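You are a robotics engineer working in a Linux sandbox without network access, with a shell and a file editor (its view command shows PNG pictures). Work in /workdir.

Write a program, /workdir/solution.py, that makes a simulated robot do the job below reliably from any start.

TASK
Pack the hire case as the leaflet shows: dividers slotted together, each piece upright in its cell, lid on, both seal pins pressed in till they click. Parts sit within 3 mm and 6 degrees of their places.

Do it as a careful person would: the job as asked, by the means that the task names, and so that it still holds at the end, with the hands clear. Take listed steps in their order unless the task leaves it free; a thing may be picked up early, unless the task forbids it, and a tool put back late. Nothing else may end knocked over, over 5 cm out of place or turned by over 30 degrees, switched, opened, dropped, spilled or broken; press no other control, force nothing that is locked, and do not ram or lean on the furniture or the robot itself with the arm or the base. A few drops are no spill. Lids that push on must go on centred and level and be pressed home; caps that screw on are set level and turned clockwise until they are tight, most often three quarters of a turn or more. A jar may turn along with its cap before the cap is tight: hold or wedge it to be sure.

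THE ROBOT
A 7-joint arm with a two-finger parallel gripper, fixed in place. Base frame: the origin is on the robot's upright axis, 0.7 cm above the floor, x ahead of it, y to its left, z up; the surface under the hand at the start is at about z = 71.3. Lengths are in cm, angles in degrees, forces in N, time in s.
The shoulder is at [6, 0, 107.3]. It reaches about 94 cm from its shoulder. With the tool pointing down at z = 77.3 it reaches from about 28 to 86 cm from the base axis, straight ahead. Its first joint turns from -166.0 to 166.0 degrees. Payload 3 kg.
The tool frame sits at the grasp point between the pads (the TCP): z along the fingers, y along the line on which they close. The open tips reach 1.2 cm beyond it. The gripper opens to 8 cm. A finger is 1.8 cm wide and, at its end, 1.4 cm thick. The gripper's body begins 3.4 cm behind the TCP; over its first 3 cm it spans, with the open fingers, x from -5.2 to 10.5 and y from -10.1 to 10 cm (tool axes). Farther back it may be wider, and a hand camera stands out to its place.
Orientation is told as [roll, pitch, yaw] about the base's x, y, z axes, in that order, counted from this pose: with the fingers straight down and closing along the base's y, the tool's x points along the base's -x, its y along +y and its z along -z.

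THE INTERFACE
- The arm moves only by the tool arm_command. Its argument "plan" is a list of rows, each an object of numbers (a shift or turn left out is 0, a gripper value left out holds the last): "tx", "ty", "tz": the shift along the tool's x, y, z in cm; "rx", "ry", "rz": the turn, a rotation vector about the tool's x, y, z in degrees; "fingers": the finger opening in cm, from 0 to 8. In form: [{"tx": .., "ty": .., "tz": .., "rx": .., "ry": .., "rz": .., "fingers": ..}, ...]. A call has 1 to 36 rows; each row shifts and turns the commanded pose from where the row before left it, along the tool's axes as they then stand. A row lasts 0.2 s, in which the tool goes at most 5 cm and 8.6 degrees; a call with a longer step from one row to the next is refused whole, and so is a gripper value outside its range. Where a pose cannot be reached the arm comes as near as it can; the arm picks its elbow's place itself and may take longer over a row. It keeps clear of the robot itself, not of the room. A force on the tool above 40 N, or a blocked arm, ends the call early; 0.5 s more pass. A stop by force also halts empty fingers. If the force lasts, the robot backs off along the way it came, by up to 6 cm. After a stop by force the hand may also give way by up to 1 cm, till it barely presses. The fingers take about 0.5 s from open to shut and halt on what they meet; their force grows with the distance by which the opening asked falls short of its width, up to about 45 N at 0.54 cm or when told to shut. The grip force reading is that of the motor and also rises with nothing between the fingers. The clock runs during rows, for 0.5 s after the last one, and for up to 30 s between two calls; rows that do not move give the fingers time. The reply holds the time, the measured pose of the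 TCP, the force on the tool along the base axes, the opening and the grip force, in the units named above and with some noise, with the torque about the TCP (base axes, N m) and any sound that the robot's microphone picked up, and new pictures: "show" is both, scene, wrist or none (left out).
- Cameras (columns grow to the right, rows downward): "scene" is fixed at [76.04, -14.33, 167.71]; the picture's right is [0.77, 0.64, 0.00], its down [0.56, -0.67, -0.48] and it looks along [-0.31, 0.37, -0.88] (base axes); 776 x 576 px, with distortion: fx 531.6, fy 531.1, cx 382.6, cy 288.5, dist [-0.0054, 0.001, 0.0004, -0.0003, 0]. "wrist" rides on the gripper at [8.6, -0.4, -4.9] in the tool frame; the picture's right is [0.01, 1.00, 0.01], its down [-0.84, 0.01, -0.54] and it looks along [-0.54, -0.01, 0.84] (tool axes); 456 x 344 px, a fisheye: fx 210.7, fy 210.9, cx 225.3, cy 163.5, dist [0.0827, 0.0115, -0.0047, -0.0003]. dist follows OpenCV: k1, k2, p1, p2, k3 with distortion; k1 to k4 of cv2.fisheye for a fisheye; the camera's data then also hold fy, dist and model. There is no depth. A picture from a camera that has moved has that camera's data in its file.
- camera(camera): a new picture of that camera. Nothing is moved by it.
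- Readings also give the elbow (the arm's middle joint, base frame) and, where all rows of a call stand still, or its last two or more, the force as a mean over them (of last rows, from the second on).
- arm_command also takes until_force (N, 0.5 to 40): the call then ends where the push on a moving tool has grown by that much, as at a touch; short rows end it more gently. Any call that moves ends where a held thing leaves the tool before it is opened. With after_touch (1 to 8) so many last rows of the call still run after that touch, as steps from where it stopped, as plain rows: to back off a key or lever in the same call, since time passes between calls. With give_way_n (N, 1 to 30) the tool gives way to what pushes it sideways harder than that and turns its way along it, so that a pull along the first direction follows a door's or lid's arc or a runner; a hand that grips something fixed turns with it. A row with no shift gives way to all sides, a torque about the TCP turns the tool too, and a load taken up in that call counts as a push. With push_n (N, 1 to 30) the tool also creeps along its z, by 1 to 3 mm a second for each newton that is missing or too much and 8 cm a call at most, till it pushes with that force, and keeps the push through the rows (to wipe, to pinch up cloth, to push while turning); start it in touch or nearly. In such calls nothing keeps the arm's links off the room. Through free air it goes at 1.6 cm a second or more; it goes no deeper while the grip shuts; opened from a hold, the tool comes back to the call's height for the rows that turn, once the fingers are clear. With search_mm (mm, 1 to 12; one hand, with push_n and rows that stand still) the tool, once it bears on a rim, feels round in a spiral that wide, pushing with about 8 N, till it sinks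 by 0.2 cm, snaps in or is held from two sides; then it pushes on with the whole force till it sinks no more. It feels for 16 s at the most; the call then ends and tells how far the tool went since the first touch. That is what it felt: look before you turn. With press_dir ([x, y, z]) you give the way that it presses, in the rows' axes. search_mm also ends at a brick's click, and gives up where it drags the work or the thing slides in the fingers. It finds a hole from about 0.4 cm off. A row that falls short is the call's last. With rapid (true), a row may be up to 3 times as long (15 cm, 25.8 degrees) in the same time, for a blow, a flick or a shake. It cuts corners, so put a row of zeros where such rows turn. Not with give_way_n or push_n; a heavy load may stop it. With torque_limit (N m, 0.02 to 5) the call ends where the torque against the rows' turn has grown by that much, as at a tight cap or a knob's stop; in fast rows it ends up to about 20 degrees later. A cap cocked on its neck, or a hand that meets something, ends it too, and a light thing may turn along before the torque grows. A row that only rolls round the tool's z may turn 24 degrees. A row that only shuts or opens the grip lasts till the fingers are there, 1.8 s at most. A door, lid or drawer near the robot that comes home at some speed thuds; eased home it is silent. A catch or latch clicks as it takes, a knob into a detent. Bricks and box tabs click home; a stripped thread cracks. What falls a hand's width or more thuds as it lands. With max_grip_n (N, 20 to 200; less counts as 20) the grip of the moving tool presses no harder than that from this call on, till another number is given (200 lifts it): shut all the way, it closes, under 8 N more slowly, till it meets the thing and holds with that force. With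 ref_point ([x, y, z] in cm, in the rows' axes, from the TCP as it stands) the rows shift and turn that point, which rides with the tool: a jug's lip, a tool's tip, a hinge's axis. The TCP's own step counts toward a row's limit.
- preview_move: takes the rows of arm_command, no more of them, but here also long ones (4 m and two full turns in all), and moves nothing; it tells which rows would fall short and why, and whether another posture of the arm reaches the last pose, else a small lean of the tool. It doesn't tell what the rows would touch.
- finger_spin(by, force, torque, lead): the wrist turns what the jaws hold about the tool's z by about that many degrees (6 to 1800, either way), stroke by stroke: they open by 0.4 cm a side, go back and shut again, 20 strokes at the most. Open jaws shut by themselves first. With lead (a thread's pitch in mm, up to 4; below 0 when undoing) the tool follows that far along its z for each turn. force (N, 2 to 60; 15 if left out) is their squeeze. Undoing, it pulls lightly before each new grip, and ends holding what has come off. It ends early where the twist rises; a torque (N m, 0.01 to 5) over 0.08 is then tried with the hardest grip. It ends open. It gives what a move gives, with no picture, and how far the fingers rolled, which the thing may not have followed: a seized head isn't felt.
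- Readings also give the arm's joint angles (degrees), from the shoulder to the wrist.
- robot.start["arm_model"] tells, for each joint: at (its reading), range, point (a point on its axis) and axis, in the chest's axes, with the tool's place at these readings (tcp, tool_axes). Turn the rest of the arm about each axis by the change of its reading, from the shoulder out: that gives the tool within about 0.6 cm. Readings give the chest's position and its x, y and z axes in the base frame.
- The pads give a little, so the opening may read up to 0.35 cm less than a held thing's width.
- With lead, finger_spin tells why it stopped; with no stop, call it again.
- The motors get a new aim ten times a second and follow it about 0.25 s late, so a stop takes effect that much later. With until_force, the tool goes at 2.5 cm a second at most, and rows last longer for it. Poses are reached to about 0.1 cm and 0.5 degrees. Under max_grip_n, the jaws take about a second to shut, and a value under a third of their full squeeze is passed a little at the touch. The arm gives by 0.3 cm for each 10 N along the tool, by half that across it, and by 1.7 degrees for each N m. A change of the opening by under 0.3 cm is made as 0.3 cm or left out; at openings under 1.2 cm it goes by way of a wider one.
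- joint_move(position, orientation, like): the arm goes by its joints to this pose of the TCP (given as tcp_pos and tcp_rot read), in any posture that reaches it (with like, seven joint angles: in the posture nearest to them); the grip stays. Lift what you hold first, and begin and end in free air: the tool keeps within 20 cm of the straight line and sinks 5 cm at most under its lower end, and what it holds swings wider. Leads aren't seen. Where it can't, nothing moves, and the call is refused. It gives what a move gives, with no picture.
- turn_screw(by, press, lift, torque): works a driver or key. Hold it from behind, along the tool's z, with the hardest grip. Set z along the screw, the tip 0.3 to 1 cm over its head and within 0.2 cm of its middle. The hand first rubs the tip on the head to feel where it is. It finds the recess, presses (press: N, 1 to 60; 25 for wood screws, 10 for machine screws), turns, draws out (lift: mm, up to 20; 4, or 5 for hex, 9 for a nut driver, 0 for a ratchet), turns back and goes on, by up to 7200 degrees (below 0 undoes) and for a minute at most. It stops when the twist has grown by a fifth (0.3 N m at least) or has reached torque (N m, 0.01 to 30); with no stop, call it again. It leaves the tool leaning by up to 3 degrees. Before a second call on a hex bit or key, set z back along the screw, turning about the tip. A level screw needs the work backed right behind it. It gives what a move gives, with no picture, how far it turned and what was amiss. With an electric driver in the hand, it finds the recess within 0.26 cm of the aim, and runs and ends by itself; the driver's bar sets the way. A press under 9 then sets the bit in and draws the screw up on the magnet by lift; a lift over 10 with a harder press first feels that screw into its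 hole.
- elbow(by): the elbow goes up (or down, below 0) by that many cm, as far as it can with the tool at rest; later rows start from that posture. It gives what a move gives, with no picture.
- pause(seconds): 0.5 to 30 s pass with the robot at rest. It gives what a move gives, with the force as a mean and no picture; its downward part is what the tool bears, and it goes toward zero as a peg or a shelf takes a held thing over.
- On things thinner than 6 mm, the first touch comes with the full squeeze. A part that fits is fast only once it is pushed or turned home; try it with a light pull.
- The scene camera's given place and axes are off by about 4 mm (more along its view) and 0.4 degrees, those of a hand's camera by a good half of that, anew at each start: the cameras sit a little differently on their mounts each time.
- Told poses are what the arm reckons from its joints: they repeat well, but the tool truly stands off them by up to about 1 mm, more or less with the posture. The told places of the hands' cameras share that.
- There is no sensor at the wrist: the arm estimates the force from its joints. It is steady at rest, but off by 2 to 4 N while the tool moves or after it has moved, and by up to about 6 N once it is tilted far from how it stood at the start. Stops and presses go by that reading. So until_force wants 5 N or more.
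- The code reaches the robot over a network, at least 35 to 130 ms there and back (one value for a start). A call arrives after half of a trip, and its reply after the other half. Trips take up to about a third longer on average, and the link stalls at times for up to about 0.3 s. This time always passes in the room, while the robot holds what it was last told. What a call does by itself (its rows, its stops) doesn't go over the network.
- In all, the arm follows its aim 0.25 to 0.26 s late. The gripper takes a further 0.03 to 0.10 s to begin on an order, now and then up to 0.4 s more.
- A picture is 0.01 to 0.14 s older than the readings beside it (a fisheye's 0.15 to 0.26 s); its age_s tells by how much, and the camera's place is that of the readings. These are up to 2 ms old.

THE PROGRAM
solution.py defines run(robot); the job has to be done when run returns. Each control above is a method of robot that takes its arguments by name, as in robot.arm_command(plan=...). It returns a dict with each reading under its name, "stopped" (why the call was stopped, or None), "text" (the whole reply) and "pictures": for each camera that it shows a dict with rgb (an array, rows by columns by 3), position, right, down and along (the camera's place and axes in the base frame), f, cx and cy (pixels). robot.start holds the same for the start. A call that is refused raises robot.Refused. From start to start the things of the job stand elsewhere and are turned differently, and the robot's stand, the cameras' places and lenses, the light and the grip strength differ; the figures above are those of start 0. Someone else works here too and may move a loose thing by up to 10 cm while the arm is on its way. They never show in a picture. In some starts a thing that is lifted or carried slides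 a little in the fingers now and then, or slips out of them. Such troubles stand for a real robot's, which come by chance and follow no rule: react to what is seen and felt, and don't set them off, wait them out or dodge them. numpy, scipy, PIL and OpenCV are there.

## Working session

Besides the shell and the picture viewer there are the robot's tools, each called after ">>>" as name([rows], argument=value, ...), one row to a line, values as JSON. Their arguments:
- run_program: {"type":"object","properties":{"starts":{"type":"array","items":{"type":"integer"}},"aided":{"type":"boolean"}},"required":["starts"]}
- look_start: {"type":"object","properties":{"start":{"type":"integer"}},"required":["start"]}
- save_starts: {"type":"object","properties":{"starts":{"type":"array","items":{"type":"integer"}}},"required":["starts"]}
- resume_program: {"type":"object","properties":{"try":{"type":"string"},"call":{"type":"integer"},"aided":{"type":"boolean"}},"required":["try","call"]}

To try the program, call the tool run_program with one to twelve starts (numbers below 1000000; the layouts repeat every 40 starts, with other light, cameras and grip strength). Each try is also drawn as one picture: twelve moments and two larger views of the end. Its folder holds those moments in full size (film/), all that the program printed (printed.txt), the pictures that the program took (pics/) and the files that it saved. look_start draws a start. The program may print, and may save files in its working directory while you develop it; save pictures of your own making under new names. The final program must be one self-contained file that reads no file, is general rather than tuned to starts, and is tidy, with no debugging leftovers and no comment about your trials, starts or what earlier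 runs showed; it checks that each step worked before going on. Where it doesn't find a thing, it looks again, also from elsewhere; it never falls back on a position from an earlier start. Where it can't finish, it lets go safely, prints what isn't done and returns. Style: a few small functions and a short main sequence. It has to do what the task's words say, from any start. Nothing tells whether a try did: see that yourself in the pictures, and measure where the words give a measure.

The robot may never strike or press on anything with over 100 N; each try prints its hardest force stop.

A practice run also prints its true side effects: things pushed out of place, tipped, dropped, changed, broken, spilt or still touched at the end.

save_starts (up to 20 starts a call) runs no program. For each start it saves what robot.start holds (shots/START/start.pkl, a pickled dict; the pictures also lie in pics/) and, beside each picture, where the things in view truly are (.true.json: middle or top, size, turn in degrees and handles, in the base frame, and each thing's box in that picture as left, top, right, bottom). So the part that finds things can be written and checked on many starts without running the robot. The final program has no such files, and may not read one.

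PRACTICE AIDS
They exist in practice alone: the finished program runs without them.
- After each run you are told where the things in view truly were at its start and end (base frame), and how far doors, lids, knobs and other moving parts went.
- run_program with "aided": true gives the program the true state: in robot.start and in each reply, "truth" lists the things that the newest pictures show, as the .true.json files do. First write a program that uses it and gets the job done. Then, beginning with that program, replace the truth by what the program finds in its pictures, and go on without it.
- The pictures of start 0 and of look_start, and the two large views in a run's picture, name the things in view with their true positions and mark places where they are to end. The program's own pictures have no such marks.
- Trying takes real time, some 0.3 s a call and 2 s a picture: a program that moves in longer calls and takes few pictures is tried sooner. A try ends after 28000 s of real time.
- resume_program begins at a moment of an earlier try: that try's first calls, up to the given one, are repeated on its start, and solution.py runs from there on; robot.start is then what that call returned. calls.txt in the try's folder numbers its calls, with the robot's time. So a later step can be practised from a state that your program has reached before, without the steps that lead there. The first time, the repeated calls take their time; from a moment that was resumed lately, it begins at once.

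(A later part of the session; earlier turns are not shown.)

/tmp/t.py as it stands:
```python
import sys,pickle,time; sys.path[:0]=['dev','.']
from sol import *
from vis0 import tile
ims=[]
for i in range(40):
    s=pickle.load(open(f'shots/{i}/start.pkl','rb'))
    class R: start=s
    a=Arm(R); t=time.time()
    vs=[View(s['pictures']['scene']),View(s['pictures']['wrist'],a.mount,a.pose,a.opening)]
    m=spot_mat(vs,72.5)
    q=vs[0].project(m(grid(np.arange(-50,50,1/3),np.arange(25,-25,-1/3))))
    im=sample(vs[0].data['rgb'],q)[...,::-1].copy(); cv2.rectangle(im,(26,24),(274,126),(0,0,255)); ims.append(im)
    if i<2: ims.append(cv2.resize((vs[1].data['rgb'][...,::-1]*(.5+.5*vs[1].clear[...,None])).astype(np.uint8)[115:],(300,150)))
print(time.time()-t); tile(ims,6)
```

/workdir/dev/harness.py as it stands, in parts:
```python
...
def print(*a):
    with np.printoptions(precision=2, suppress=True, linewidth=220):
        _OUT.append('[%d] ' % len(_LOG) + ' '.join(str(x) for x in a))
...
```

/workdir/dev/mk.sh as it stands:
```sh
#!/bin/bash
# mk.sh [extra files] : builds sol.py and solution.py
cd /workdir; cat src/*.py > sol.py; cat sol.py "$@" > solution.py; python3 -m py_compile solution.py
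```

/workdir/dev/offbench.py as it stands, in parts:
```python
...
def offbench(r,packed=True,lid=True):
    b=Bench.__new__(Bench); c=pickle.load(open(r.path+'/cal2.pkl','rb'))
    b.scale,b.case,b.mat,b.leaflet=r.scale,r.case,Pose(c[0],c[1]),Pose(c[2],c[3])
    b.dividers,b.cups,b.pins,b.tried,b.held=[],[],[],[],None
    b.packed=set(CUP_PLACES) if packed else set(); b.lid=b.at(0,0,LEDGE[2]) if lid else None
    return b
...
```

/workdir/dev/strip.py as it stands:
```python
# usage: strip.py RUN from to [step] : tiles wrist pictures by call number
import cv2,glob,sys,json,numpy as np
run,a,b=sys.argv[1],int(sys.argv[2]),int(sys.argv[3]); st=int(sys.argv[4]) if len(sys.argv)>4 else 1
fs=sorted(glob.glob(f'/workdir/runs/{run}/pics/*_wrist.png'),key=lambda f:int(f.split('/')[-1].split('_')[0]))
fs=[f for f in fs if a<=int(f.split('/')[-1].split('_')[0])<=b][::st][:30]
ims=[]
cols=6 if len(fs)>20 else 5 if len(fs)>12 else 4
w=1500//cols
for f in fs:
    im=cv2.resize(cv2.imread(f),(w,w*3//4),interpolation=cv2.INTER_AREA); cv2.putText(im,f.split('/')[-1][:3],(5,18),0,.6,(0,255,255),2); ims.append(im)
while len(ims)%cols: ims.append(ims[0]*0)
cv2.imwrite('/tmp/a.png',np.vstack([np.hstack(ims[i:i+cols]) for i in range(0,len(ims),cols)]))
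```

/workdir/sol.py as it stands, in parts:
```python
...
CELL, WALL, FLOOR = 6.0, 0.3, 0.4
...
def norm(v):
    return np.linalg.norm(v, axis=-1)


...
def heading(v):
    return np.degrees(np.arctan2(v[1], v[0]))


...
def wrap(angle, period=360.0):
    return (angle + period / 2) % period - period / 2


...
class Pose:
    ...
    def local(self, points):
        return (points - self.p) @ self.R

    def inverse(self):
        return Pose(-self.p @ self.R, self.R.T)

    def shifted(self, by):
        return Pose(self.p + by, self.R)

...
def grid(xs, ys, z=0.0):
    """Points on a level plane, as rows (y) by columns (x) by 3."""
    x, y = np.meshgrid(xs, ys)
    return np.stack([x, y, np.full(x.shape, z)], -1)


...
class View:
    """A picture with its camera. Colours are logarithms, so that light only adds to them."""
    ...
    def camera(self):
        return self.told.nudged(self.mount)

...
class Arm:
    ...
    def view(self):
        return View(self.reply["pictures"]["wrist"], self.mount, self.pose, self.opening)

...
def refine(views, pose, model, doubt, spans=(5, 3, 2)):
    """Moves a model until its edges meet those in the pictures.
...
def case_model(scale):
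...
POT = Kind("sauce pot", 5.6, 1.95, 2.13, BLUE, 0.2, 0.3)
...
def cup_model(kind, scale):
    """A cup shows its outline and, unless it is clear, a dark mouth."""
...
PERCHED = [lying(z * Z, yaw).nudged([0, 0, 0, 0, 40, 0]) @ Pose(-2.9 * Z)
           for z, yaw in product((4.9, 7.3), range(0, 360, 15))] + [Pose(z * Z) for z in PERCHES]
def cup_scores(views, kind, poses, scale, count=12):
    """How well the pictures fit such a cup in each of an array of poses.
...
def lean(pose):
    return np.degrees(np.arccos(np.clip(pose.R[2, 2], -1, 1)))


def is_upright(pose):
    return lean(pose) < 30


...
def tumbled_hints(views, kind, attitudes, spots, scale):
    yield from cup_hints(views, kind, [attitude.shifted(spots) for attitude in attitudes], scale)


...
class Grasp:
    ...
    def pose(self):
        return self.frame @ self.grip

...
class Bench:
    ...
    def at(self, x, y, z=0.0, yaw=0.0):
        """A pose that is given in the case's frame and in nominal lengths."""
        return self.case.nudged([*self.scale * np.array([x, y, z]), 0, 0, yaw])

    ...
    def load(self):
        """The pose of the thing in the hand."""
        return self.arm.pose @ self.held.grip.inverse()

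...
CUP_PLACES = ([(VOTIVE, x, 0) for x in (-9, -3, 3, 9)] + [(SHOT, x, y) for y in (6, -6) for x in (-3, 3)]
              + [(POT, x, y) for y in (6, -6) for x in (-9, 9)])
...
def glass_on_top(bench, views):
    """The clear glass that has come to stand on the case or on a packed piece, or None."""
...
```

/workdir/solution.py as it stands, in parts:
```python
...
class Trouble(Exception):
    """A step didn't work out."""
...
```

View /tmp/a.png

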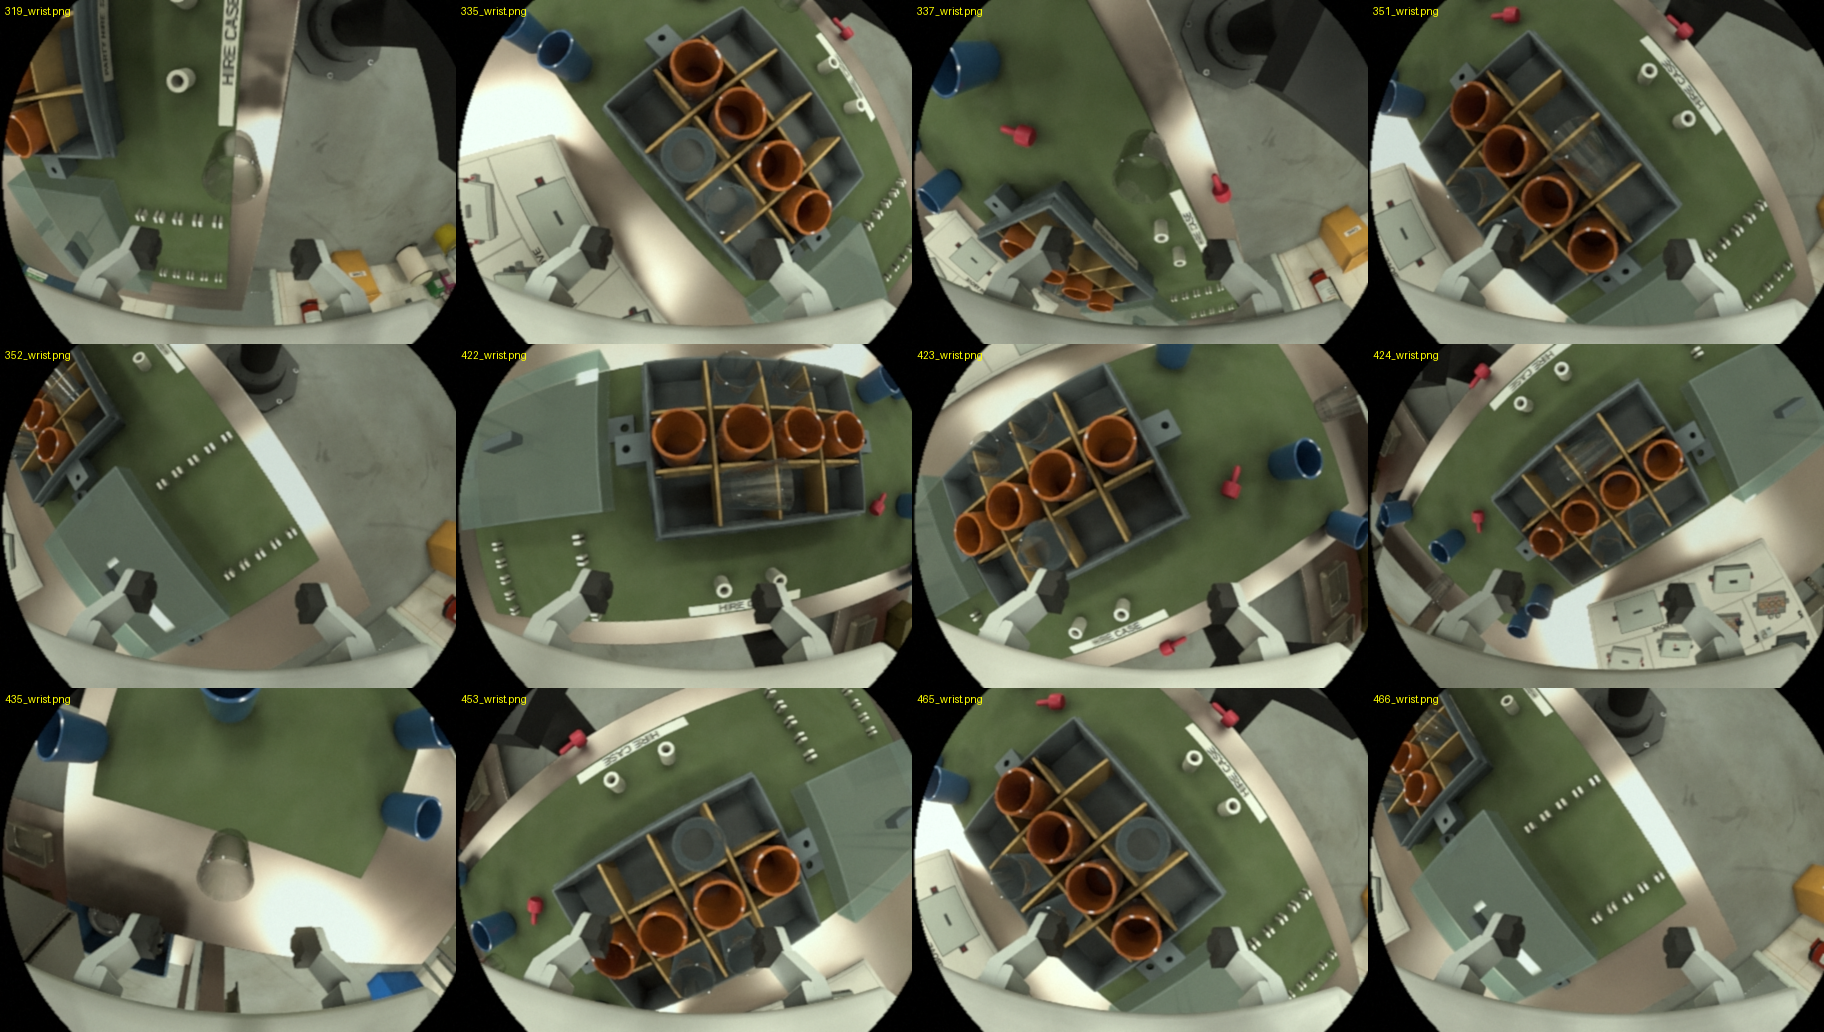

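```bash
cd /workdir; sed -n 300,345p runs/082_start251/calls.txt | tr '\n' ';'; echo; cat dev/res.py; cat dev/_pic.py; cat dev/offbench.py; cat src/c_cups.py
```

```text
300 765.0 s arm_command;301 765.8 s arm_command;302 768.4 s arm_command;303 771.6 s arm_command;304 774.2 s arm_command;305 777.0 s arm_command;306 779.6 s arm_command;307 782.3 s arm_command;308 784.7 s arm_command;309 787.4 s arm_command;310 795.3 s arm_command;311 799.7 s arm_command;312 804.1 s arm_command;313 811.6 s arm_command;314 816.1 s arm_command;315 820.5 s arm_command;316 827.6 s arm_command;317 832.0 s arm_command;318 836.5 s arm_command;319 844.3 s arm_command;320 848.8 s arm_command;321 853.1 s arm_command;322 869.1 s arm_command;323 872.1 s arm_command;324 877.5 s arm_command;325 885.3 s arm_command;326 889.7 s arm_command;327 894.1 s arm_command;328 901.9 s arm_command;329 906.3 s arm_command;330 910.7 s arm_command;331 913.1 s arm_command;332 919.7 s arm_command;333 923.1 s arm_command;334 925.9 s arm_command;335 928.7 s arm_command;336 931.2 s arm_command;337 933.7 s arm_command;338 937.3 s arm_command;339 947.0 s arm_command;340 951.4 s arm_command;341 955.9 s arm_command;342 963.4 s arm_command;343 967.9 s arm_command;344 972.2 s arm_command;345 979.4 s arm_command;
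# usage: res.py RUN ndividers_done ncups_done [lid_done]
exec(open('/workdir/dev/td.py').read())
r=Run(sys.argv[1]); nd,nc=int(sys.argv[2]),int(sys.argv[3]); mat=mat_of(r); leaf='None'
P=lambda q:'Pose(np.array(%r), np.array(%r))'%(q.p.tolist(),q.R.tolist())
if os.path.exists(r.path+'/cal2.pkl'):
    a=pickle.load(open(r.path+'/cal2.pkl','rb')); mat=Pose(*a[:2]); leaf=P(Pose(*a[2:]))
open('/workdir/dev/_res.py','w').write(f'''
def study_table(bench):
    bench.case, bench.mat, bench.leaflet, bench.scale = {P(r.case)}, {P(mat)}, {leaf}, {float(r.scale)}
    bench.arm.mount[:] = {r.mount.tolist()}; bench.packed = set(_done)
    print("case mat", bench.case.local(bench.mat.p))
    _pk.dump((bench.case.p, bench.case.R, bench.scale, bench.arm.mount), open("cal.pkl", "wb"))
DIVIDER_PLACES = DIVIDER_PLACES[{nd}:]; _done, CUP_PLACES = CUP_PLACES[:{nc}], CUP_PLACES[{nc}:]
''')
_init = Arm.__init__
def _init2(self, robot):
    if "wrist" not in (robot.start.get("pictures") or {}):
        robot.start = dict(robot.start, pictures=robot.camera(camera="wrist")["pictures"])
    _init(self, robot)
Arm.__init__ = _init2
exec(open('/workdir/dev/td.py').read())
def offbench(r,packed=True,lid=True):
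    b=Bench.__new__(Bench); c=pickle.load(open(r.path+'/cal2.pkl','rb'))
    b.scale,b.case,b.mat,b.leaflet=r.scale,r.case,Pose(c[0],c[1]),Pose(c[2],c[3])
    b.dividers,b.cups,b.pins,b.tried,b.held=[],[],[],[],None
    b.packed=set(CUP_PLACES) if packed else set(); b.lid=b.at(0,0,LEDGE[2]) if lid else None
    return b
def room(b,grasps,n=5):
    cloud=b.obstacles(); out=[]
    for g in grasps:
        if strain(g.pose)>3: continue
        tips=g.pose([[0,s*(g.opening+FINGER_THICKNESS)/2,TIP] for s in (1,-1)])
        f=gaps(g.pose,g.opening,cloud,max(b.ground(t,1.3)[2] for t in tips))
        out.append((min(f[:2].min()+.5,f[2]),f.round(2),polar(g.pose).round(),round(stretch(g.pose),1),round(wrist_gap(g.pose,cloud,0),1),g.grip.p.round(1),round(g.cost,1)))
    out.sort(key=lambda o:-o[0]); print(len(out),'in reach,',sum(o[0]>.05 for o in out),'with room')
    for o in out[:n]: print('  ',*o[1:])


# ---------------------------------------------------------------- finding the pieces

@dataclass(frozen=True, eq=False)
class Kind:
    name: str
    height: float
    base: float         # radius at the foot
    belly: float        # radius over the foot's chamfer
    colour: np.ndarray
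    contrast: float     # the step in that colour at its outline
    least: float        # the score at which it is worth fitting


VOTIVE = Kind("votive glass", 5.8, 2.1, 2.28, ORANGE, 0.3, 0.3)
SHOT = Kind("shot glass", 6.0, 2.0, 2.03, -LIGHT, 0.08, 0.14)
POT = Kind("sauce pot", 5.6, 1.95, 2.13, BLUE, 0.2, 0.3)
KINDS = (VOTIVE, POT, SHOT)
CUP_RADIUS = 2.32


@dataclass(eq=False)
class Cup:
    kind: Kind
    pose: Pose          # at the middle of its foot, with z towards its mouth
    support: float = 1.0


def cup_solid(kind, scale):
    return scale * np.vstack([ring(kind.base, 0.15), ring(CUP_RADIUS - 0.05, kind.height - 0.1)])


def wall_edges(eye, kind, scale, count):
    """The bounds of a cup's wall as seen from eyes in its frame, and which are on its outline."""
    low, high = cup_solid(kind, scale)[[0, -1]]
    slope = (high - low)[0] / (high - low)[2]
    facing = np.arctan2(eye[..., 1:2], eye[..., :1])
    grazing = np.arccos(np.clip((low[0] + slope * eye[..., 2:]) / (norm(eye[..., :2])[..., None] + 1e-6), 0, 1))
    around = np.linspace(-np.pi, np.pi, count, endpoint=False) + 0 * facing
    near = np.where(np.abs(around) < grazing, 1.0, -1.0)
    up = np.linspace(0.1, 0.9, count // 3) + 0 * facing
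    one = np.ones_like(up)
    angle = facing + np.concatenate([around, around, grazing * one, -grazing * one], -1)
    share = np.concatenate([0 * near, 1 + 0 * near, up, up], -1)
    by_angle = np.concatenate([near, -near, 0 * one, 0 * one], -1)
    by_share = np.concatenate([0 * near, 0 * near, one, -one], -1)
    angle, share = (np.stack([a, a + 0.01 * b], -1) for a, b in ((angle, by_angle), (share, by_share)))
    radius, _, z = np.moveaxis(low + share[..., None] * (high - low), -1, 0)
    over_foot, under_mouth = (eye - low)[..., 2:], (high - eye)[..., 2:]
    outline = np.concatenate([near * over_foot, near * under_mouth, grazing * one, grazing * one], -1) > 0
    return np.stack([radius * np.cos(angle), radius * np.sin(angle), z], -1), outline, by_share == 0


def cup_model(kind, scale):
    """A cup shows its outline and, unless it is clear, a dark mouth."""
    solid = scale * np.vstack([ring(kind.base - 0.1), ring(kind.belly, 0.55), ring(CUP_RADIUS - 0.03, kind.height)])
    mouth = scale * edges_along(ring(2.0, kind.height), 0.25)

    def model(view, pose):
        looks_in = kind is not SHOT and pose.local(view.camera.p)[2] > kind.height + 6
        return [(silhouette(view, pose, [solid], 0.4), more(kind.colour))] + [(mouth, more(-LIGHT))] * int(looks_in)
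    return model


def mouth_model(kind, scale):
    """A packed cup as seen from straight above."""
    rings = [(2.32, LIGHT + BLUE)] if kind is SHOT else [(2.4, kind.colour + LIGHT / 2), (2.0, -LIGHT)]
    parts = [(scale * edges_along(ring(radius, kind.height - 0.06), 0.3), more(colour)) for radius, colour in rings]
    return lambda view, pose: parts


def lying(point, yaw):
    """The pose of a round thing on its side: z towards the yaw, x up."""
    return Pose(point, turn(yaw * Z) @ np.array([Z, -Y, X]).T)


LYING = [lying(2.2 * Z - 2.9 * towards(yaw), yaw) for yaw in range(0, 180, 15)]
LEANING = [lying(3.6 * Z, yaw).nudged([0, 0, 0, 0, 55, 0]) @ Pose(-2.9 * Z) for yaw in range(0, 360, 15)]
PERCHES = (LUG[2], 4.3, 6.2)        # the heights of the case's lugs, of its cells and of packed cups
PERCHED = [lying(z * Z, yaw).nudged([0, 0, 0, 0, 40, 0]) @ Pose(-2.9 * Z)
           for z, yaw in product((4.9, 7.3), range(0, 360, 15))] + [Pose(z * Z) for z in PERCHES]


def cup_scores(views, kind, poses, scale, count=12):
    """How well the pictures fit such a cup in each of an array of poses.

    Standing glass shows as faint edges of any contrast, lying glass as two dark lines.
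    """
    places, axes = poses.p, np.broadcast_to(poses.R, poses.p.shape + (3,))
    total, weight = np.zeros(places.shape[:-1]), np.full(places.shape[:-1], 0.3)
    for view in views:
        eye = view.camera.p - places
        near = norm(flat(eye)) < np.minimum(1.1 * eye[..., 2], 27)
        near &= view.shows(view.project(places + 3 * axes[..., 2]))
        if not near.any():
            continue
        edges, outline, level = wall_edges(np.einsum("ni,nij->nj", eye[near], axes[near]), kind, scale, count)
        pixels, normals = edge_pixels(view, edges @ axes[near][:, None].swapaxes(2, 3) + places[near][:, None, None])
        trust = 25 / norm(eye[near])[:, None]
        across, shown = 2.2 * trust[..., None] * normals, view.shows(pixels) * trust ** 2
        image = cv2.GaussianBlur(view.colour @ kind.colour, (0, 0), 0.9) / kind.contrast
        if kind is SHOT and axes[..., 2, 2].max() < 0.5:
            lines = cv2.dilate(np.tanh(thin_lines(image) / 1.5), np.ones((3, 3)))
            steps = sample(lines, pixels + across / 2) - sample(lines, pixels - 2.5 * across)
            total[near] += (steps * shown)[~level].reshape(-1, 2, count // 3).mean(2).min(1)
        else:
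            steps = np.tanh(sample(image, pixels + across) - sample(image, pixels - across))
            if kind is SHOT:
                steps = 0.3 * steps + alignment(view, pixels, normals)
            total[near] += np.average(steps * shown, 1, outline | level & (kind is SHOT))
        weight[near] += shown.mean(1)
    return total / weight


def lean(pose):
    return np.degrees(np.arccos(np.clip(pose.R[2, 2], -1, 1)))


def is_upright(pose):
    return lean(pose) < 30


def on_its_side(pose):
    return 30 <= lean(pose) < 150


def past_mat(point, mat, scale):
    return outside(*np.moveaxis(mat.local(point), -1, 0)[:2], scale * MAT_SIZE / 2)


def on_ground(point, mat, scale, margin=0.0):
    """The point below this one on the mat, widened by the margin, or on the table."""
    return flat(point) + (mat.p[2] - MAT_THICKNESS * (past_mat(point, mat, scale) > margin)) * Z


def standing(spots, mat, scale, margin=0.0):
    """The poses of cups on the spots: on the mat, widened by the margin, leaning on its edge or on the table."""
    past, foot = past_mat(spots, mat, scale), 1.9 * scale
    out = unit(np.stack([past_mat(spots + 0.01 * axis, mat, scale) - past for axis in (X, Y, Z)], -1))
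    past = (past - margin)[..., None]
    sine = MAT_THICKNESS / (np.abs(past) + foot) * (past > 0) * (past < foot)
    tilts = Rotation.from_rotvec((np.cross(Z, out) * np.arcsin(sine)).reshape(-1, 3)).as_matrix()
    heights = mat.p[2] - MAT_THICKNESS * (past > 0) + foot * sine
    return Pose(flat(spots) + heights * Z, tilts.reshape(spots.shape + (3,)))


def nearest_views(views, point, count):
    showing = [view for view in views if view.shows(view.project(point))] or views
    return sorted(showing, key=lambda view: norm(view.camera.p - point))[:count]


def reverse(pose, kind, scale):
    """The pose of a cup that takes up the same room the other way round."""
    return pose.nudged([0, 0, scale * kind.height, 180, 0, 0])


def mouth_shades(view, kind, pose, scale):
    """The dark and the light of the disc where the cup's mouth should be."""
    disc = pose(scale * np.vstack([ring(radius, kind.height, int(12 * radius)) for radius in (0.5, 1.1, 1.7)]))
    return np.percentile(sample(view.colour, view.project(disc)) @ LIGHT, [10, 90])


def looks_closed(views, kind, pose, scale):
    """Whether most views show an even disc where the cup's mouth should be."""
    return kind is not SHOT and np.median([np.ptp(mouth_shades(view, kind, pose, scale)) for view in views]) < 0.18


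def fit_glass(views, poses, scale):
    """The best fit of a standing clear glass among poses(steps), for small steps in three measures."""
    score, step = maximise(lambda steps: cup_scores(views, SHOT, poses(steps), scale, 30), (0.3, 0.3, 0.3), 80, 4)
    return Cup(SHOT, poses(step), score)


def fit_standing(views, kind, pose, mat, scale):
    """The best fit of a cup that stands near the pose, maybe leaning on the mat's edge or upside down."""
    def nearby(steps):
        return standing(pose.p + steps, mat, scale, steps[..., 2].clip(-0.5, 0.5))

    views, model = nearest_views(views, pose([0, 0, 3]), 4), cup_model(kind, scale)
    if kind is SHOT:
        return fit_glass(views, nearby, scale)
    fit = refine(views, pose, model, (0.6, 0.6, 0.3, 7, 7), (6, 4, 3, 2))
    if not 5 < lean(fit.pose) < 25 or not -0.8 < past_mat(fit.pose.p, mat, scale) < 2.6:
        fit = refine(views, Pose(on_ground(fit.pose([0, 0, 4]), mat, scale)), model, (0.3, 0.3), (3, 2))
    upside_down = looks_closed(views[:3], kind, fit.pose, scale)
    return Cup(kind, reverse(fit.pose, kind, scale) if upside_down else fit.pose, fit.support)


def fit_lying(views, kind, pose, scale):
    """The better fit of a lying cup, facing either way. Unless it is clear, its mouth tends to be the darker end."""
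    def fit_from(way):
        guesses = [way @ Pose(z * Z) for z in (0, 1, -1)]
        return best_fit(views, guesses, cup_model(kind, scale), (0.2, 0.6, 0.6, 7, 2), (6, 4, 3, 2))

    def merit(fit):
        facing = max(views, key=lambda view: unit(fit.pose.local(view.camera.p) - kind.height * Z)[2])
        return fit.support - 0.3 * (kind is not SHOT) * mouth_shades(facing, kind, fit.pose, scale)[0]

    best = max(fit_from(pose), fit_from(reverse(pose, kind, scale)), key=merit)
    return Cup(kind, best.pose, best.support)


def apart(pose, other):
    """The distance between the middles of two cups."""
    return norm(flat(pose([0, 0, 3]) - other([0, 0, 3])))


def kind_by_colour(view, pose):
    wall = pose(np.vstack([ring(1.8, z, 8) for z in (2.5, 3.7, 4.9)]))
    tint = np.median(sample(view.colour, view.project(wall)), 0) - view.usual
    return VOTIVE if tint @ ORANGE > 0.22 else POT if tint @ BLUE > 0.23 else SHOT


def with_blue_glass(view, earlier):
    """The view, changed to show new clear glass like a pot: blue where it is paler than one taken there earlier."""
    now, then = view.colour[..., 2], earlier.colour[..., 2]
    paler = now - cv2.dilate(then, np.ones((3, 3))) - np.median(now - then)
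    view.colour, view.usual = np.float32(np.tanh(paler.clip(0) / 0.15)[..., None] * Z / 2), 0
    return view


def cup_hints(views, kind, layers, scale):
    """The cups of a kind that the pictures may show in any of some grids of poses, the plainest first."""
    scores = np.array([cup_scores(views, kind, poses, scale) for poses in layers])
    score, best = scores.max(0), scores.argmax(0)
    peaks = np.argwhere((score == ndimage.maximum_filter(score, 7)) & (score > kind.least))
    for peak in sorted(map(tuple, peaks), key=lambda peak: -score[peak])[:100]:
        poses = layers[best[peak]]
        pose = Pose(poses.p[peak], np.broadcast_to(poses.R, score.shape + (3, 3))[peak])
        if any(kind_by_colour(view, pose) is kind for view in nearest_views(views, pose.p, 2)):
            yield Cup(kind, pose, score[peak])


def tumbled_hints(views, kind, attitudes, spots, scale):
    yield from cup_hints(views, kind, [attitude.shifted(spots) for attitude in attitudes], scale)


def find_cups(views, spots, mat, scale):
    """The standing cups on a grid of spots, the plainest first."""
    found, cups = [], []
    for kind in KINDS:
        for hint in cup_hints(views, kind, [standing(spots, mat, scale)], scale):
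            if all(apart(cup.pose, hint.pose) > 3.6 for cup in found if cup.support > 0.45):
                cup = fit_standing(views, kind, hint.pose, mat, scale)
                found.append(cup if kind is SHOT else replace(cup, support=0.6 * cup.support + 0.4 * hint.support))
    for cup in sorted(found, key=lambda cup: -cup.support):
        if cup.support > 0.25 and all(apart(other.pose, cup.pose) > 3.8 for other in cups):
            cups.append(cup)
    return cups
```

```bash
cd /workdir && cat > dev/_x.py <<'E'
def pack_dividers(bench):
    raise Trouble("this test ends here")
E
dev/mk.sh dev/_x.py dev/harness.py; sed -n 280,303p runs/082_start251/calls.txt | tr '\n' ';'; cat dev/td.py
```

```text
280 728.3 s preview_move;281 731.3 s arm_command;282 733.6 s arm_command;283 735.6 s arm_command;284 737.5 s arm_command;285 739.2 s arm_command;286 740.8 s arm_command;287 743.5 s arm_command;288 743.9 s preview_move;289 747.2 s arm_command;290 749.8 s arm_command;291 751.8 s arm_command;292 754.8 s arm_command;293 755.1 s preview_move;294 756.3 s arm_command;295 757.5 s arm_command;296 759.5 s arm_command;297 759.6 s preview_move;298 761.9 s arm_command;299 763.5 s arm_command;300 765.0 s arm_command;301 765.8 s arm_command;302 768.4 s arm_command;303 771.6 s arm_command;exec(open('/workdir/dev/t.py').read())
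import re
def surveys(r):
    out=[]
    for i in r.idx:
        if 'survey_store' in r.L[i][3]:
            if out and i-out[-1][-1]<=3 and all('survey_store' in r.L[j][3] for j in range(out[-1][-1],i)) and len(out[-1])<7: out[-1].append(i)
            else: out.append([i])
    return [o for o in out if len(o) in (4,7)]
def mat_of(r):
    m=re.search(r'mat \[(.*?)\]',open(r.path+'/out.txt').read()); return r.case@Pose(np.array(m.group(1).split(),float))
def tr(r,i,name='divider',ulim=-15):
    T=[t for t in (r.L[i][2].get('truth') or []) if name in t['name'] and r.case.local(np.array(t['centre']))[0]<ulim]
    print(i,[(t['name'][:5],r.case.local(np.array(t['centre'])).round(2).tolist(),t.get('tilt')) for t in T])
def inhand(r,ids,name='divider'):
    for i in ids:
        o=r.L[i][2]
        if 'tcp_pos' not in o: continue
        T=[t for t in o.get('truth') or [] if name in t['name']]
        if T:
            t=min(T,key=lambda t:norm(np.subtract(t['centre'],o['tcp_pos']))); c=np.array(t['centre'])
            print(i,t['name'][:5],r.case.local(c).round(2),'yaw',round(wrap(t['yaw']-r.case.yaw,180),1),'tilt',t['tilt'],'tool',tool_of(o).local(c).round(2),np.round(np.subtract(t.get('foot_top_z',[0,0]),r.case.p[2]),1))
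```

>>> run_program(starts=[251], aided=true)

```text
start 251: the program ran to its end; ended at 112 s after 32 calls; force stops 0; side effects: none; picture: runs/083_start251/film.png
truly, at the start (base frame, cm): long divider middle [0.0, 69.1, 75.4], turned 130.0 degrees; long divider middle [2.4, 70.2, 75.4], turned 136.0 degrees; short divider middle [-6.9, 62.9, 75.4], turned 135.0 degrees; short divider middle [-3.1, 64.4, 75.4], turned -38.0 degrees; short divider middle [-1.3, 66.3, 75.4], turned 136.0 degrees; shot glass middle [7.3, 48.5, 76.5], turned -28.0 degrees; shot glass middle [26.4, 32.4, 76.5], turned -114.0 degrees; shot glass middle [58.6, 21.9, 76.2], turned 69.0 degrees; shot glass middle [64.7, 35.5, 76.5], turned -144.0 degrees; votive glass middle [33.8, 28.2, 76.4], turned -80.0 degrees; votive glass middle [48.2, 44.1, 76.4], turned -127.0 degrees; votive glass middle [50.2, 19.9, 76.4], turned -112.0 degrees; votive glass middle [59.7, 31.8, 76.4], turned 85.0 degrees; sauce pot middle [53.7, 47.4, 76.3], turned 31.0 degrees; sauce pot middle [41.1, 14.2, 76.1], turned 24.0 degrees; sauce pot middle [62.3, 42.6, 76.3], turned 14.0 degrees
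truly, at the end (base frame, cm): long divider middle [0.0, 69.1, 75.4], turned 130.0 degrees; long divider middle [2.4, 70.2, 75.4], turned 136.0 degrees; short divider middle [-6.9, 63.0, 75.4], turned 135.0 degrees; short divider middle [-3.1, 64.4, 75.4], turned -38.0 degrees; short divider middle [-1.3, 66.3, 75.4], turned 136.0 degrees; shot glass middle [7.3, 48.5, 76.5], turned -28.0 degrees; shot glass middle [26.4, 32.4, 76.5], turned -114.0 degrees; shot glass middle [58.6, 21.9, 76.2], turned 69.0 degrees; shot glass middle [64.7, 35.5, 76.5], turned -144.0 degrees; votive glass middle [33.8, 28.2, 76.4], turned -80.0 degrees; votive glass middle [48.2, 44.1, 76.4], turned -127.0 degrees; votive glass middle [50.2, 19.9, 76.4], turned -112.0 degrees; votive glass middle [59.7, 31.8, 76.4], turned 85.0 degrees; sauce pot middle [53.7, 47.4, 76.3], turned 31.0 degrees; sauce pot middle [41.1, 14.2, 76.1], turned 24.0 degrees; sauce pot middle [62.3, 42.6, 76.3], turned 14.0 degrees
cpu 7 calls 33 pics 25
```

```bash
cd /workdir && cp dev/final_082.py solution.py; cat dev/t.py; cat /tmp/q14h.py | head -20; python3 dev/strip.py 082_start251 255 320 1
```

```text
import sys; sys.path.insert(0,'/workdir'); sys.path.insert(0,'/workdir/dev')
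import pickle, glob, time, json
from sol import *
import sol
from vis0 import tile
np.set_printoptions(precision=3,suppress=True,linewidth=200)
def tool_of(o): return Pose(np.array(o['tcp_pos'],float),Rotation.from_euler('xyz',o['tcp_rot'],degrees=True).as_matrix()@DOWN)
def wv(o,mount): return View(o['pictures']['wrist'],mount,tool_of(o),o['width'])
def draw(view,ptsets,crop=None,size=450,cols=((0,255,255),(255,0,255),(0,0,255),(255,255,0)),text=None,gain=1.):
    im=np.clip(view.data['rgb'][...,::-1]*float(gain),0,255).astype(np.uint8); qs=[view.project(np.reshape(p,(-1,3))) for p in ptsets]
    if crop is None: k=size/im.shape[1]; o=np.zeros(2); sh=(size,int(im.shape[0]*k))
    else:
        q=view.project(np.reshape(crop,(-1,3))) if crop is not True else np.vstack(qs)
        q=np.clip(q,0,[im.shape[1],im.shape[0]])
        lo,hi=q.min(0)-8,q.max(0)+8; w=(hi-lo).max(); o=(lo+hi)/2-w/2; k=size/w; sh=(size,size)
    out=cv2.warpAffine(im,np.array([[k,0,-k*o[0]],[0,k,-k*o[1]]]),sh,flags=cv2.INTER_CUBIC if k>=1 else cv2.INTER_LINEAR)
    for i,q in enumerate(qs):
        for x,y in (q-o)*k:
            if -9<x<3000 and -9<y<3000: cv2.circle(out,(int(round(x)),int(round(y))),1 if k>1.4 else 0,cols[i%len(cols)],-1)
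    if text is not None: cv2.putText(out,str(text),(4,18),0,.6,(0,255,255),2)
    return out
def ray(view,px):
    r=least_squares(lambda d:view.project(view.camera(np.r_[d,1.]))-px,[0,0.]).x
    return view.camera.p,unit(view.camera.R@np.r_[r,1.])
def hit(view,px,z):
    c,d=ray(view,np.array(px,float)); return c+d*(z-c[2])/d[2]
def start0():
    L=pickle.load(open('/workdir/runs/004_start0/log.pkl','rb'))[1:]+pickle.load(open('/workdir/runs/005_start0/log.pkl','rb'))[1:15]
    m=np.array([-0.069,-0.048,-0.259,-0.032,0.177,-0.19])
    h0,h1=np.array([34.16,42.076,71.92]),np.array([54.065,22.,71.92])
    return [wv(o,m) for o in L],Pose((h0+h1)/2,turn(heading(h1-h0)*Z))
def fitdims(vs,pose,d,fn,free=(0,1,2,5),spans=(5,3,2,2,2)):
    """fn(d)-> list of ('sil'|'line', points, contrast, n)"""
    d=np.array(d,float); free=list(free)
    for span in spans:
        M=[]
        for v in vs:
            for k,(kind,S,con,n) in enumerate(fn(d)):
                idx=np.arange(len(S))
                if kind=='sil': idx=cv2.convexHull(np.float32(v.project(pose(S))),None,True,False)[:,0]; idx=np.r_[idx,idx[0]]
                Wt=np.eye(len(S))[idx]
                way=np.r_[0,np.cumsum(norm(np.diff(S[idx],axis=0)))]; at=(np.arange(n)[:,None]+[.5,.52])*way[-1]/n
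                W=np.stack([np.interp(at,way,c) for c in Wt.T],-1); E=W@S
                ok=v.shows(v.project(pose(E[:,0])))
                q,nn,st=find_edges(v,pose(E),con,span); ok&=st>.04
                M.append((v,k,W[ok,0],q[ok],nn[ok]))
        def ap(x):
            st=np.zeros(6); st[free]=x[:len(free)]; return pose.nudged(st),d+x[len(free):]
        def res(x):
            P,dd=ap(x); S=fn(dd)
            return np.concatenate([((v.project(P(W@S[k][1]))-q)*n).sum(1) for v,k,W,q,n in M]+[x*.3])
        r=least_squares(res,np.zeros(len(free)+len(d)),loss='cauchy',f_scale=.2*span); pose,d=ap(r.x)
    return pose,d,np.median(abs(r.fun)),[[pose(W@fn(d)[k][1]) for v2,k,W,q,n in M if v2 is v] for v in vs]
import os
class Run:
        s.path=path=glob.glob('/workdir/runs/'+path)[0]; s.L=pickle.load(open(path+'/log.pkl','rb')); s.mount=np.zeros(6); s.k=int(path.split('start')[-1].split('_')[0])
        s.files={}
        for cam in ('wrist','scene'):
            fs=sorted(glob.glob(path+'/pics/*_%s.png'%cam),key=lambda f:int(f.split('/')[-1].split('_')[0]))
            idx=[i for i,l in enumerate(s.L) if cam in l[2]['pictures']]
            s.files[cam]=dict(zip(idx,fs[len(fs)-len(idx):]))
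        s.idx=list(s.files['wrist']); s.cache={}
        s.truth=s.L[0][2].get('truth')
        if os.path.exists(path+'/cal.pkl'):
            p,R,s.scale,m=pickle.load(open(path+'/cal.pkl','rb')); s.case=Pose(p,R); s.mount[:]=m
    def view(s,i,cam='wrist'):
        if (i,cam) not in s.cache:
            o=s.L[i][2]; o['pictures'][cam]['rgb']=cv2.imread(s.files[cam][i])[...,::-1].copy()
            s.cache[i,cam]=wv(o,s.mount) if cam=='wrist' else View(o['pictures'][cam])
        return s.cache[i,cam]
    @property
    def V(s): return [s.view(i) for i in s.idx]
    def things(s):
        T=[]
        for l in s.L:
            for t in l[2].get('truth') or []:
                if not any(u['name']==t['name'] and norm(np.subtract(u['centre'],t['centre']))<1 for u in T): T.append(t)
        return T
def ortho(views,frame,ur,vr,z,ppc=8):
    P=frame(grid(np.arange(*ur,1/ppc),np.arange(vr[1],vr[0],-1/ppc),z)); best=np.zeros(P.shape[:2]); out=np.zeros(P.shape,np.uint8)
    for v in views:
        q=v.project(P); w=v.shows(q)*(unit(v.camera.p-P)[...,2]); m=w>best; best[m]=w[m]; out[m]=sample(v.data['rgb'],q)[m][:,::-1]
    return out
def moves(r,th=.25):
    """prints changes of true things over the calls"""
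    last={}
    for i,l in enumerate(r.L):
        o=l[2]
        if o.get('heard'): print(i,'heard',o['heard'],l[3][-40:])
        if o.get('stopped') and 'as much as' not in o['stopped']: print(i,'STOP',o['stopped'],l[3][-60:])
def calls(r,a,b):
    for i in range(a,min(b+1,len(r.L))):
        n,kw,o,st=r.L[i]
        if 'tcp_pos' in o: print(i,n[:4],len(kw.get('plan',[])),'/'.join(st.split('/')[-4:-1]),'t',o['clock'],r.case.local(np.array(o['tcp_pos'])).round(2),'F',o['ft_force'],'w',o['width'],(o['stopped'] or '')[:50],o.get('heard') or '','P' if o['pictures'] else '')
def fk(r,angles):
    m=r.L[0][2]['arm_model']; ch=np.array(r.L[0][2]['chest position']); T=Pose(np.zeros(3)); pts=[];axs=[]
    for p,a,at,q in zip(m['point'],m['axis'],m['at'],angles):
        p=np.array(p); R=turn(np.array(a)*(q-at)); pts.append(T(p)+ch); axs.append(T.R@a); T=T@Pose(p-R@p,R)
    return np.array(pts+[T(m['tcp'])+ch]),np.array(axs)
def mark(r,word):
    import re
    m=re.search(r'\[(\d+)\] '+word,open(r.path+'/out.txt').read()); return int(m.group(1)) if m else None
def runs(g): return [Run(p[len('/workdir/runs/'):]) for p in sorted(glob.glob('/workdir/runs/'+g),key=lambda p:(p.split('/')[-1][:3],int(p.split('start')[-1].split('_')[0])))]
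exec(open('/workdir/dev/offbench.py').read())
r=Run('078_start234'); r0=Run('076_start234'); b=offbench(r0,False,False); s=b.scale
T=[t for t in r.L[19][2]['truth'] if 'long' in t['name'] and r.case.local(np.array(t['centre']))[0]<-15][0]
print({k:v for k,v in T.items() if k!='box'}); print('true middle',r.case.local(np.array(T['centre'])))
def V(n):
    f='/workdir/runs/075_start234/pics/%03d_wrist'%n; d=json.load(open(f+'.json')); d['rgb']=cv2.imread(f+'.png')[...,::-1].copy()
    ref=r.view(19); eye=ref.tool.inverse()@ref.told; v=View(d,r.mount); return View(d,r.mount,v.told@eye.inverse(),8)
ns=sorted(int(f.split('/')[-1][:3]) for f in glob.glob('/workdir/runs/075_start234/pics/*_wrist.png'))
P={n:np.array(json.load(open('/workdir/runs/075_start234/pics/%03d_wrist.json'%n))['position']) for n in ns}
```

View /tmp/a.png

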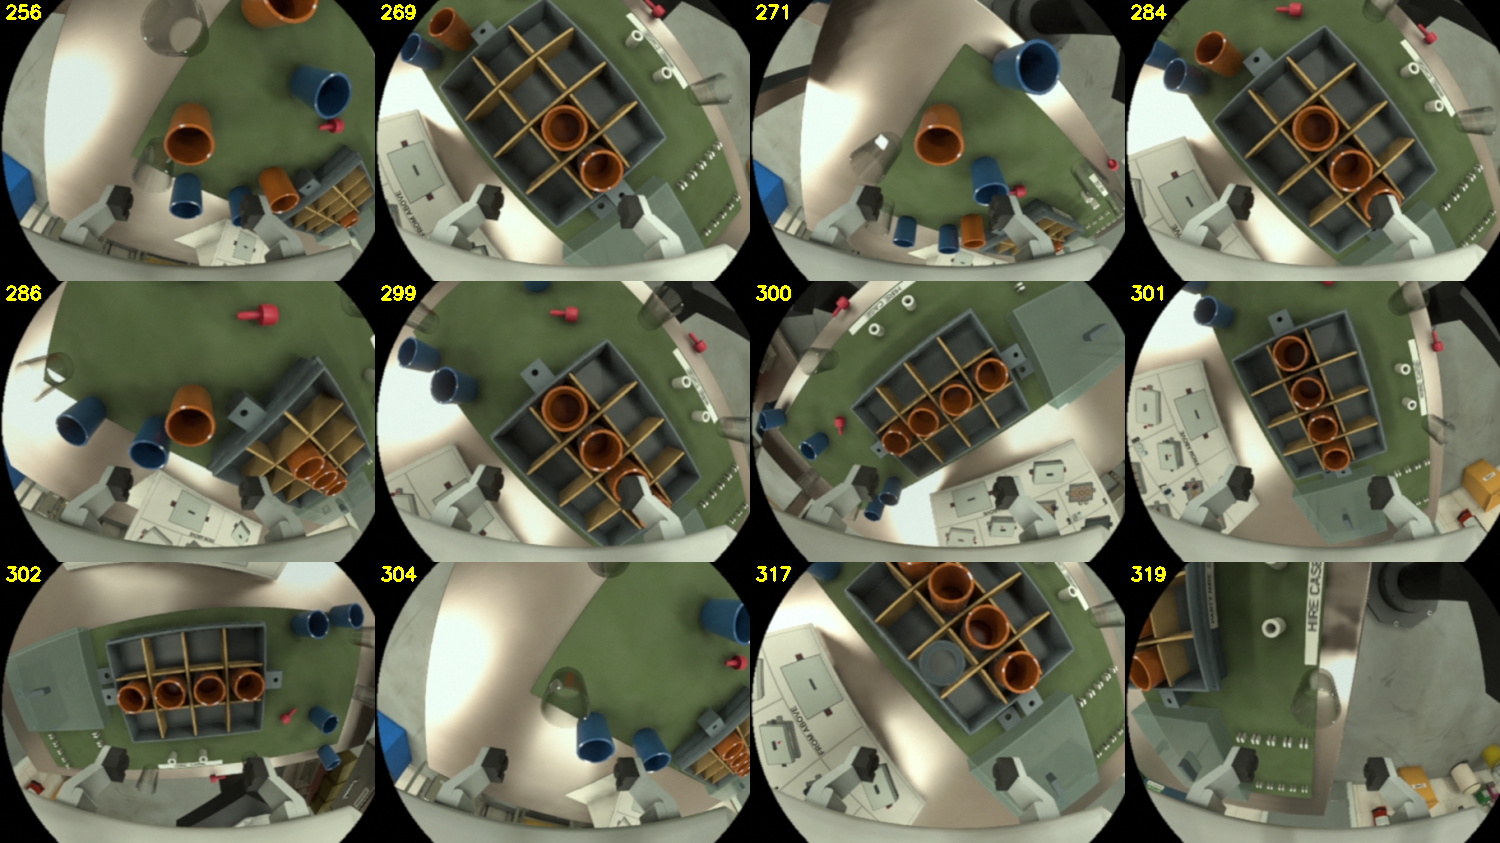

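```bash
cd /workdir && cat > /tmp/q20h.py <<'E'
exec(open('/workdir/dev/offbench.py').read())
r=Run('083_start251'); b=offbench(r,False,False); s=b.scale; b.packed=set(CUP_PLACES[:6])
def V(n):
    f='/workdir/runs/082_start251/pics/%03d_wrist'%n; d=json.load(open(f+'.json')); d['rgb']=cv2.imread(f+'.png')[...,::-1].copy()
    ref=r.view(r.idx[5]); eye=ref.tool.inverse()@ref.told; v=View(d,r.mount); return View(d,r.mount,v.told@eye.inverse(),8)
fit=refine([V(424),V(425),V(426)],b.case,case_model(s),(0.3,0.3,0,0,0,1),(5,3,2)); b.case=fit.pose
E
cat > /tmp/q20.py <<'E'
exec(open('/tmp/q20h.py').read())
b.without_glass=[V(n) for n in (300,301,302)]; views=[V(n) for n in (424,425,426)]
print([ (v.camera.p-w.camera.p).round(2) for v,w in zip(views,b.without_glass)])
print(glass_on_top(b,views))
raw=[v.data['rgb'][...,::-1].copy() for v in views]
views=list(map(with_blue_glass,views,b.without_glass))
spots = b.case(grid(np.arange(-16, 16, 0.4), np.arange(-9, 9, 0.4)))
out=[]
for hint in islice(tumbled_hints(views, POT, PERCHED, spots, s),6):
    ok=all(norm(hint.pose([0, 0, 3]) - b.at(x, y, FLOOR + 3).p) > 4 for _, x, y in b.packed)
    doubt = (0.5, 0.5, 0.5) if is_upright(hint.pose) else (0.5, 0.5, 0.5, 8, 8)
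    fit = refine(views, hint.pose, cup_model(POT, s), doubt, (6, 4, 3, 2))
    print(ok,b.case.local(hint.pose([0,0,3])),round(lean(hint.pose)),round(hint.support,2),b.case.local(fit.pose([0,0,3])),round(lean(fit.pose)),round(wrap(heading(fit.pose.R[:,2])-b.case.yaw)),round(fit.support,2))
sc=np.array([cup_scores(views,POT,a.shifted(spots),s) for a in PERCHED])
L=b.case.local(spots); m=(L[...,1]<-3); sc2=sc*m; i=np.unravel_index(sc2.argmax(),sc2.shape); print('best in row',sc2.max(),i,L[i[1:]])
cv2.imwrite('/tmp/a.png',np.vstack([np.hstack(raw),np.hstack([np.repeat((v.colour[...,2:]*500).clip(0,255).astype(np.uint8),3,2) for v in views])]))
E
python3 /tmp/q20.py
```

```text
[array([-0.02, -0.1 ,  0.03]), array([-0.07, -0.07,  0.05]), array([-0.01, -0.09, -0.04])]
  on top [ 2.842 -0.668  3.291] 0.25 0.52
None
False [2.437 6.933 4.964] 50 0.36 [2.591 7.031 4.637] 44 -65 0.17
True [-2.323 -5.402  4.964] 50 0.31 [-2.237 -5.375  5.256] 48 -2 0.28
best in row 0.3126781895066431 (np.int64(21), np.int64(9), np.int64(34)) [-2.4 -5.4  0. ]
```

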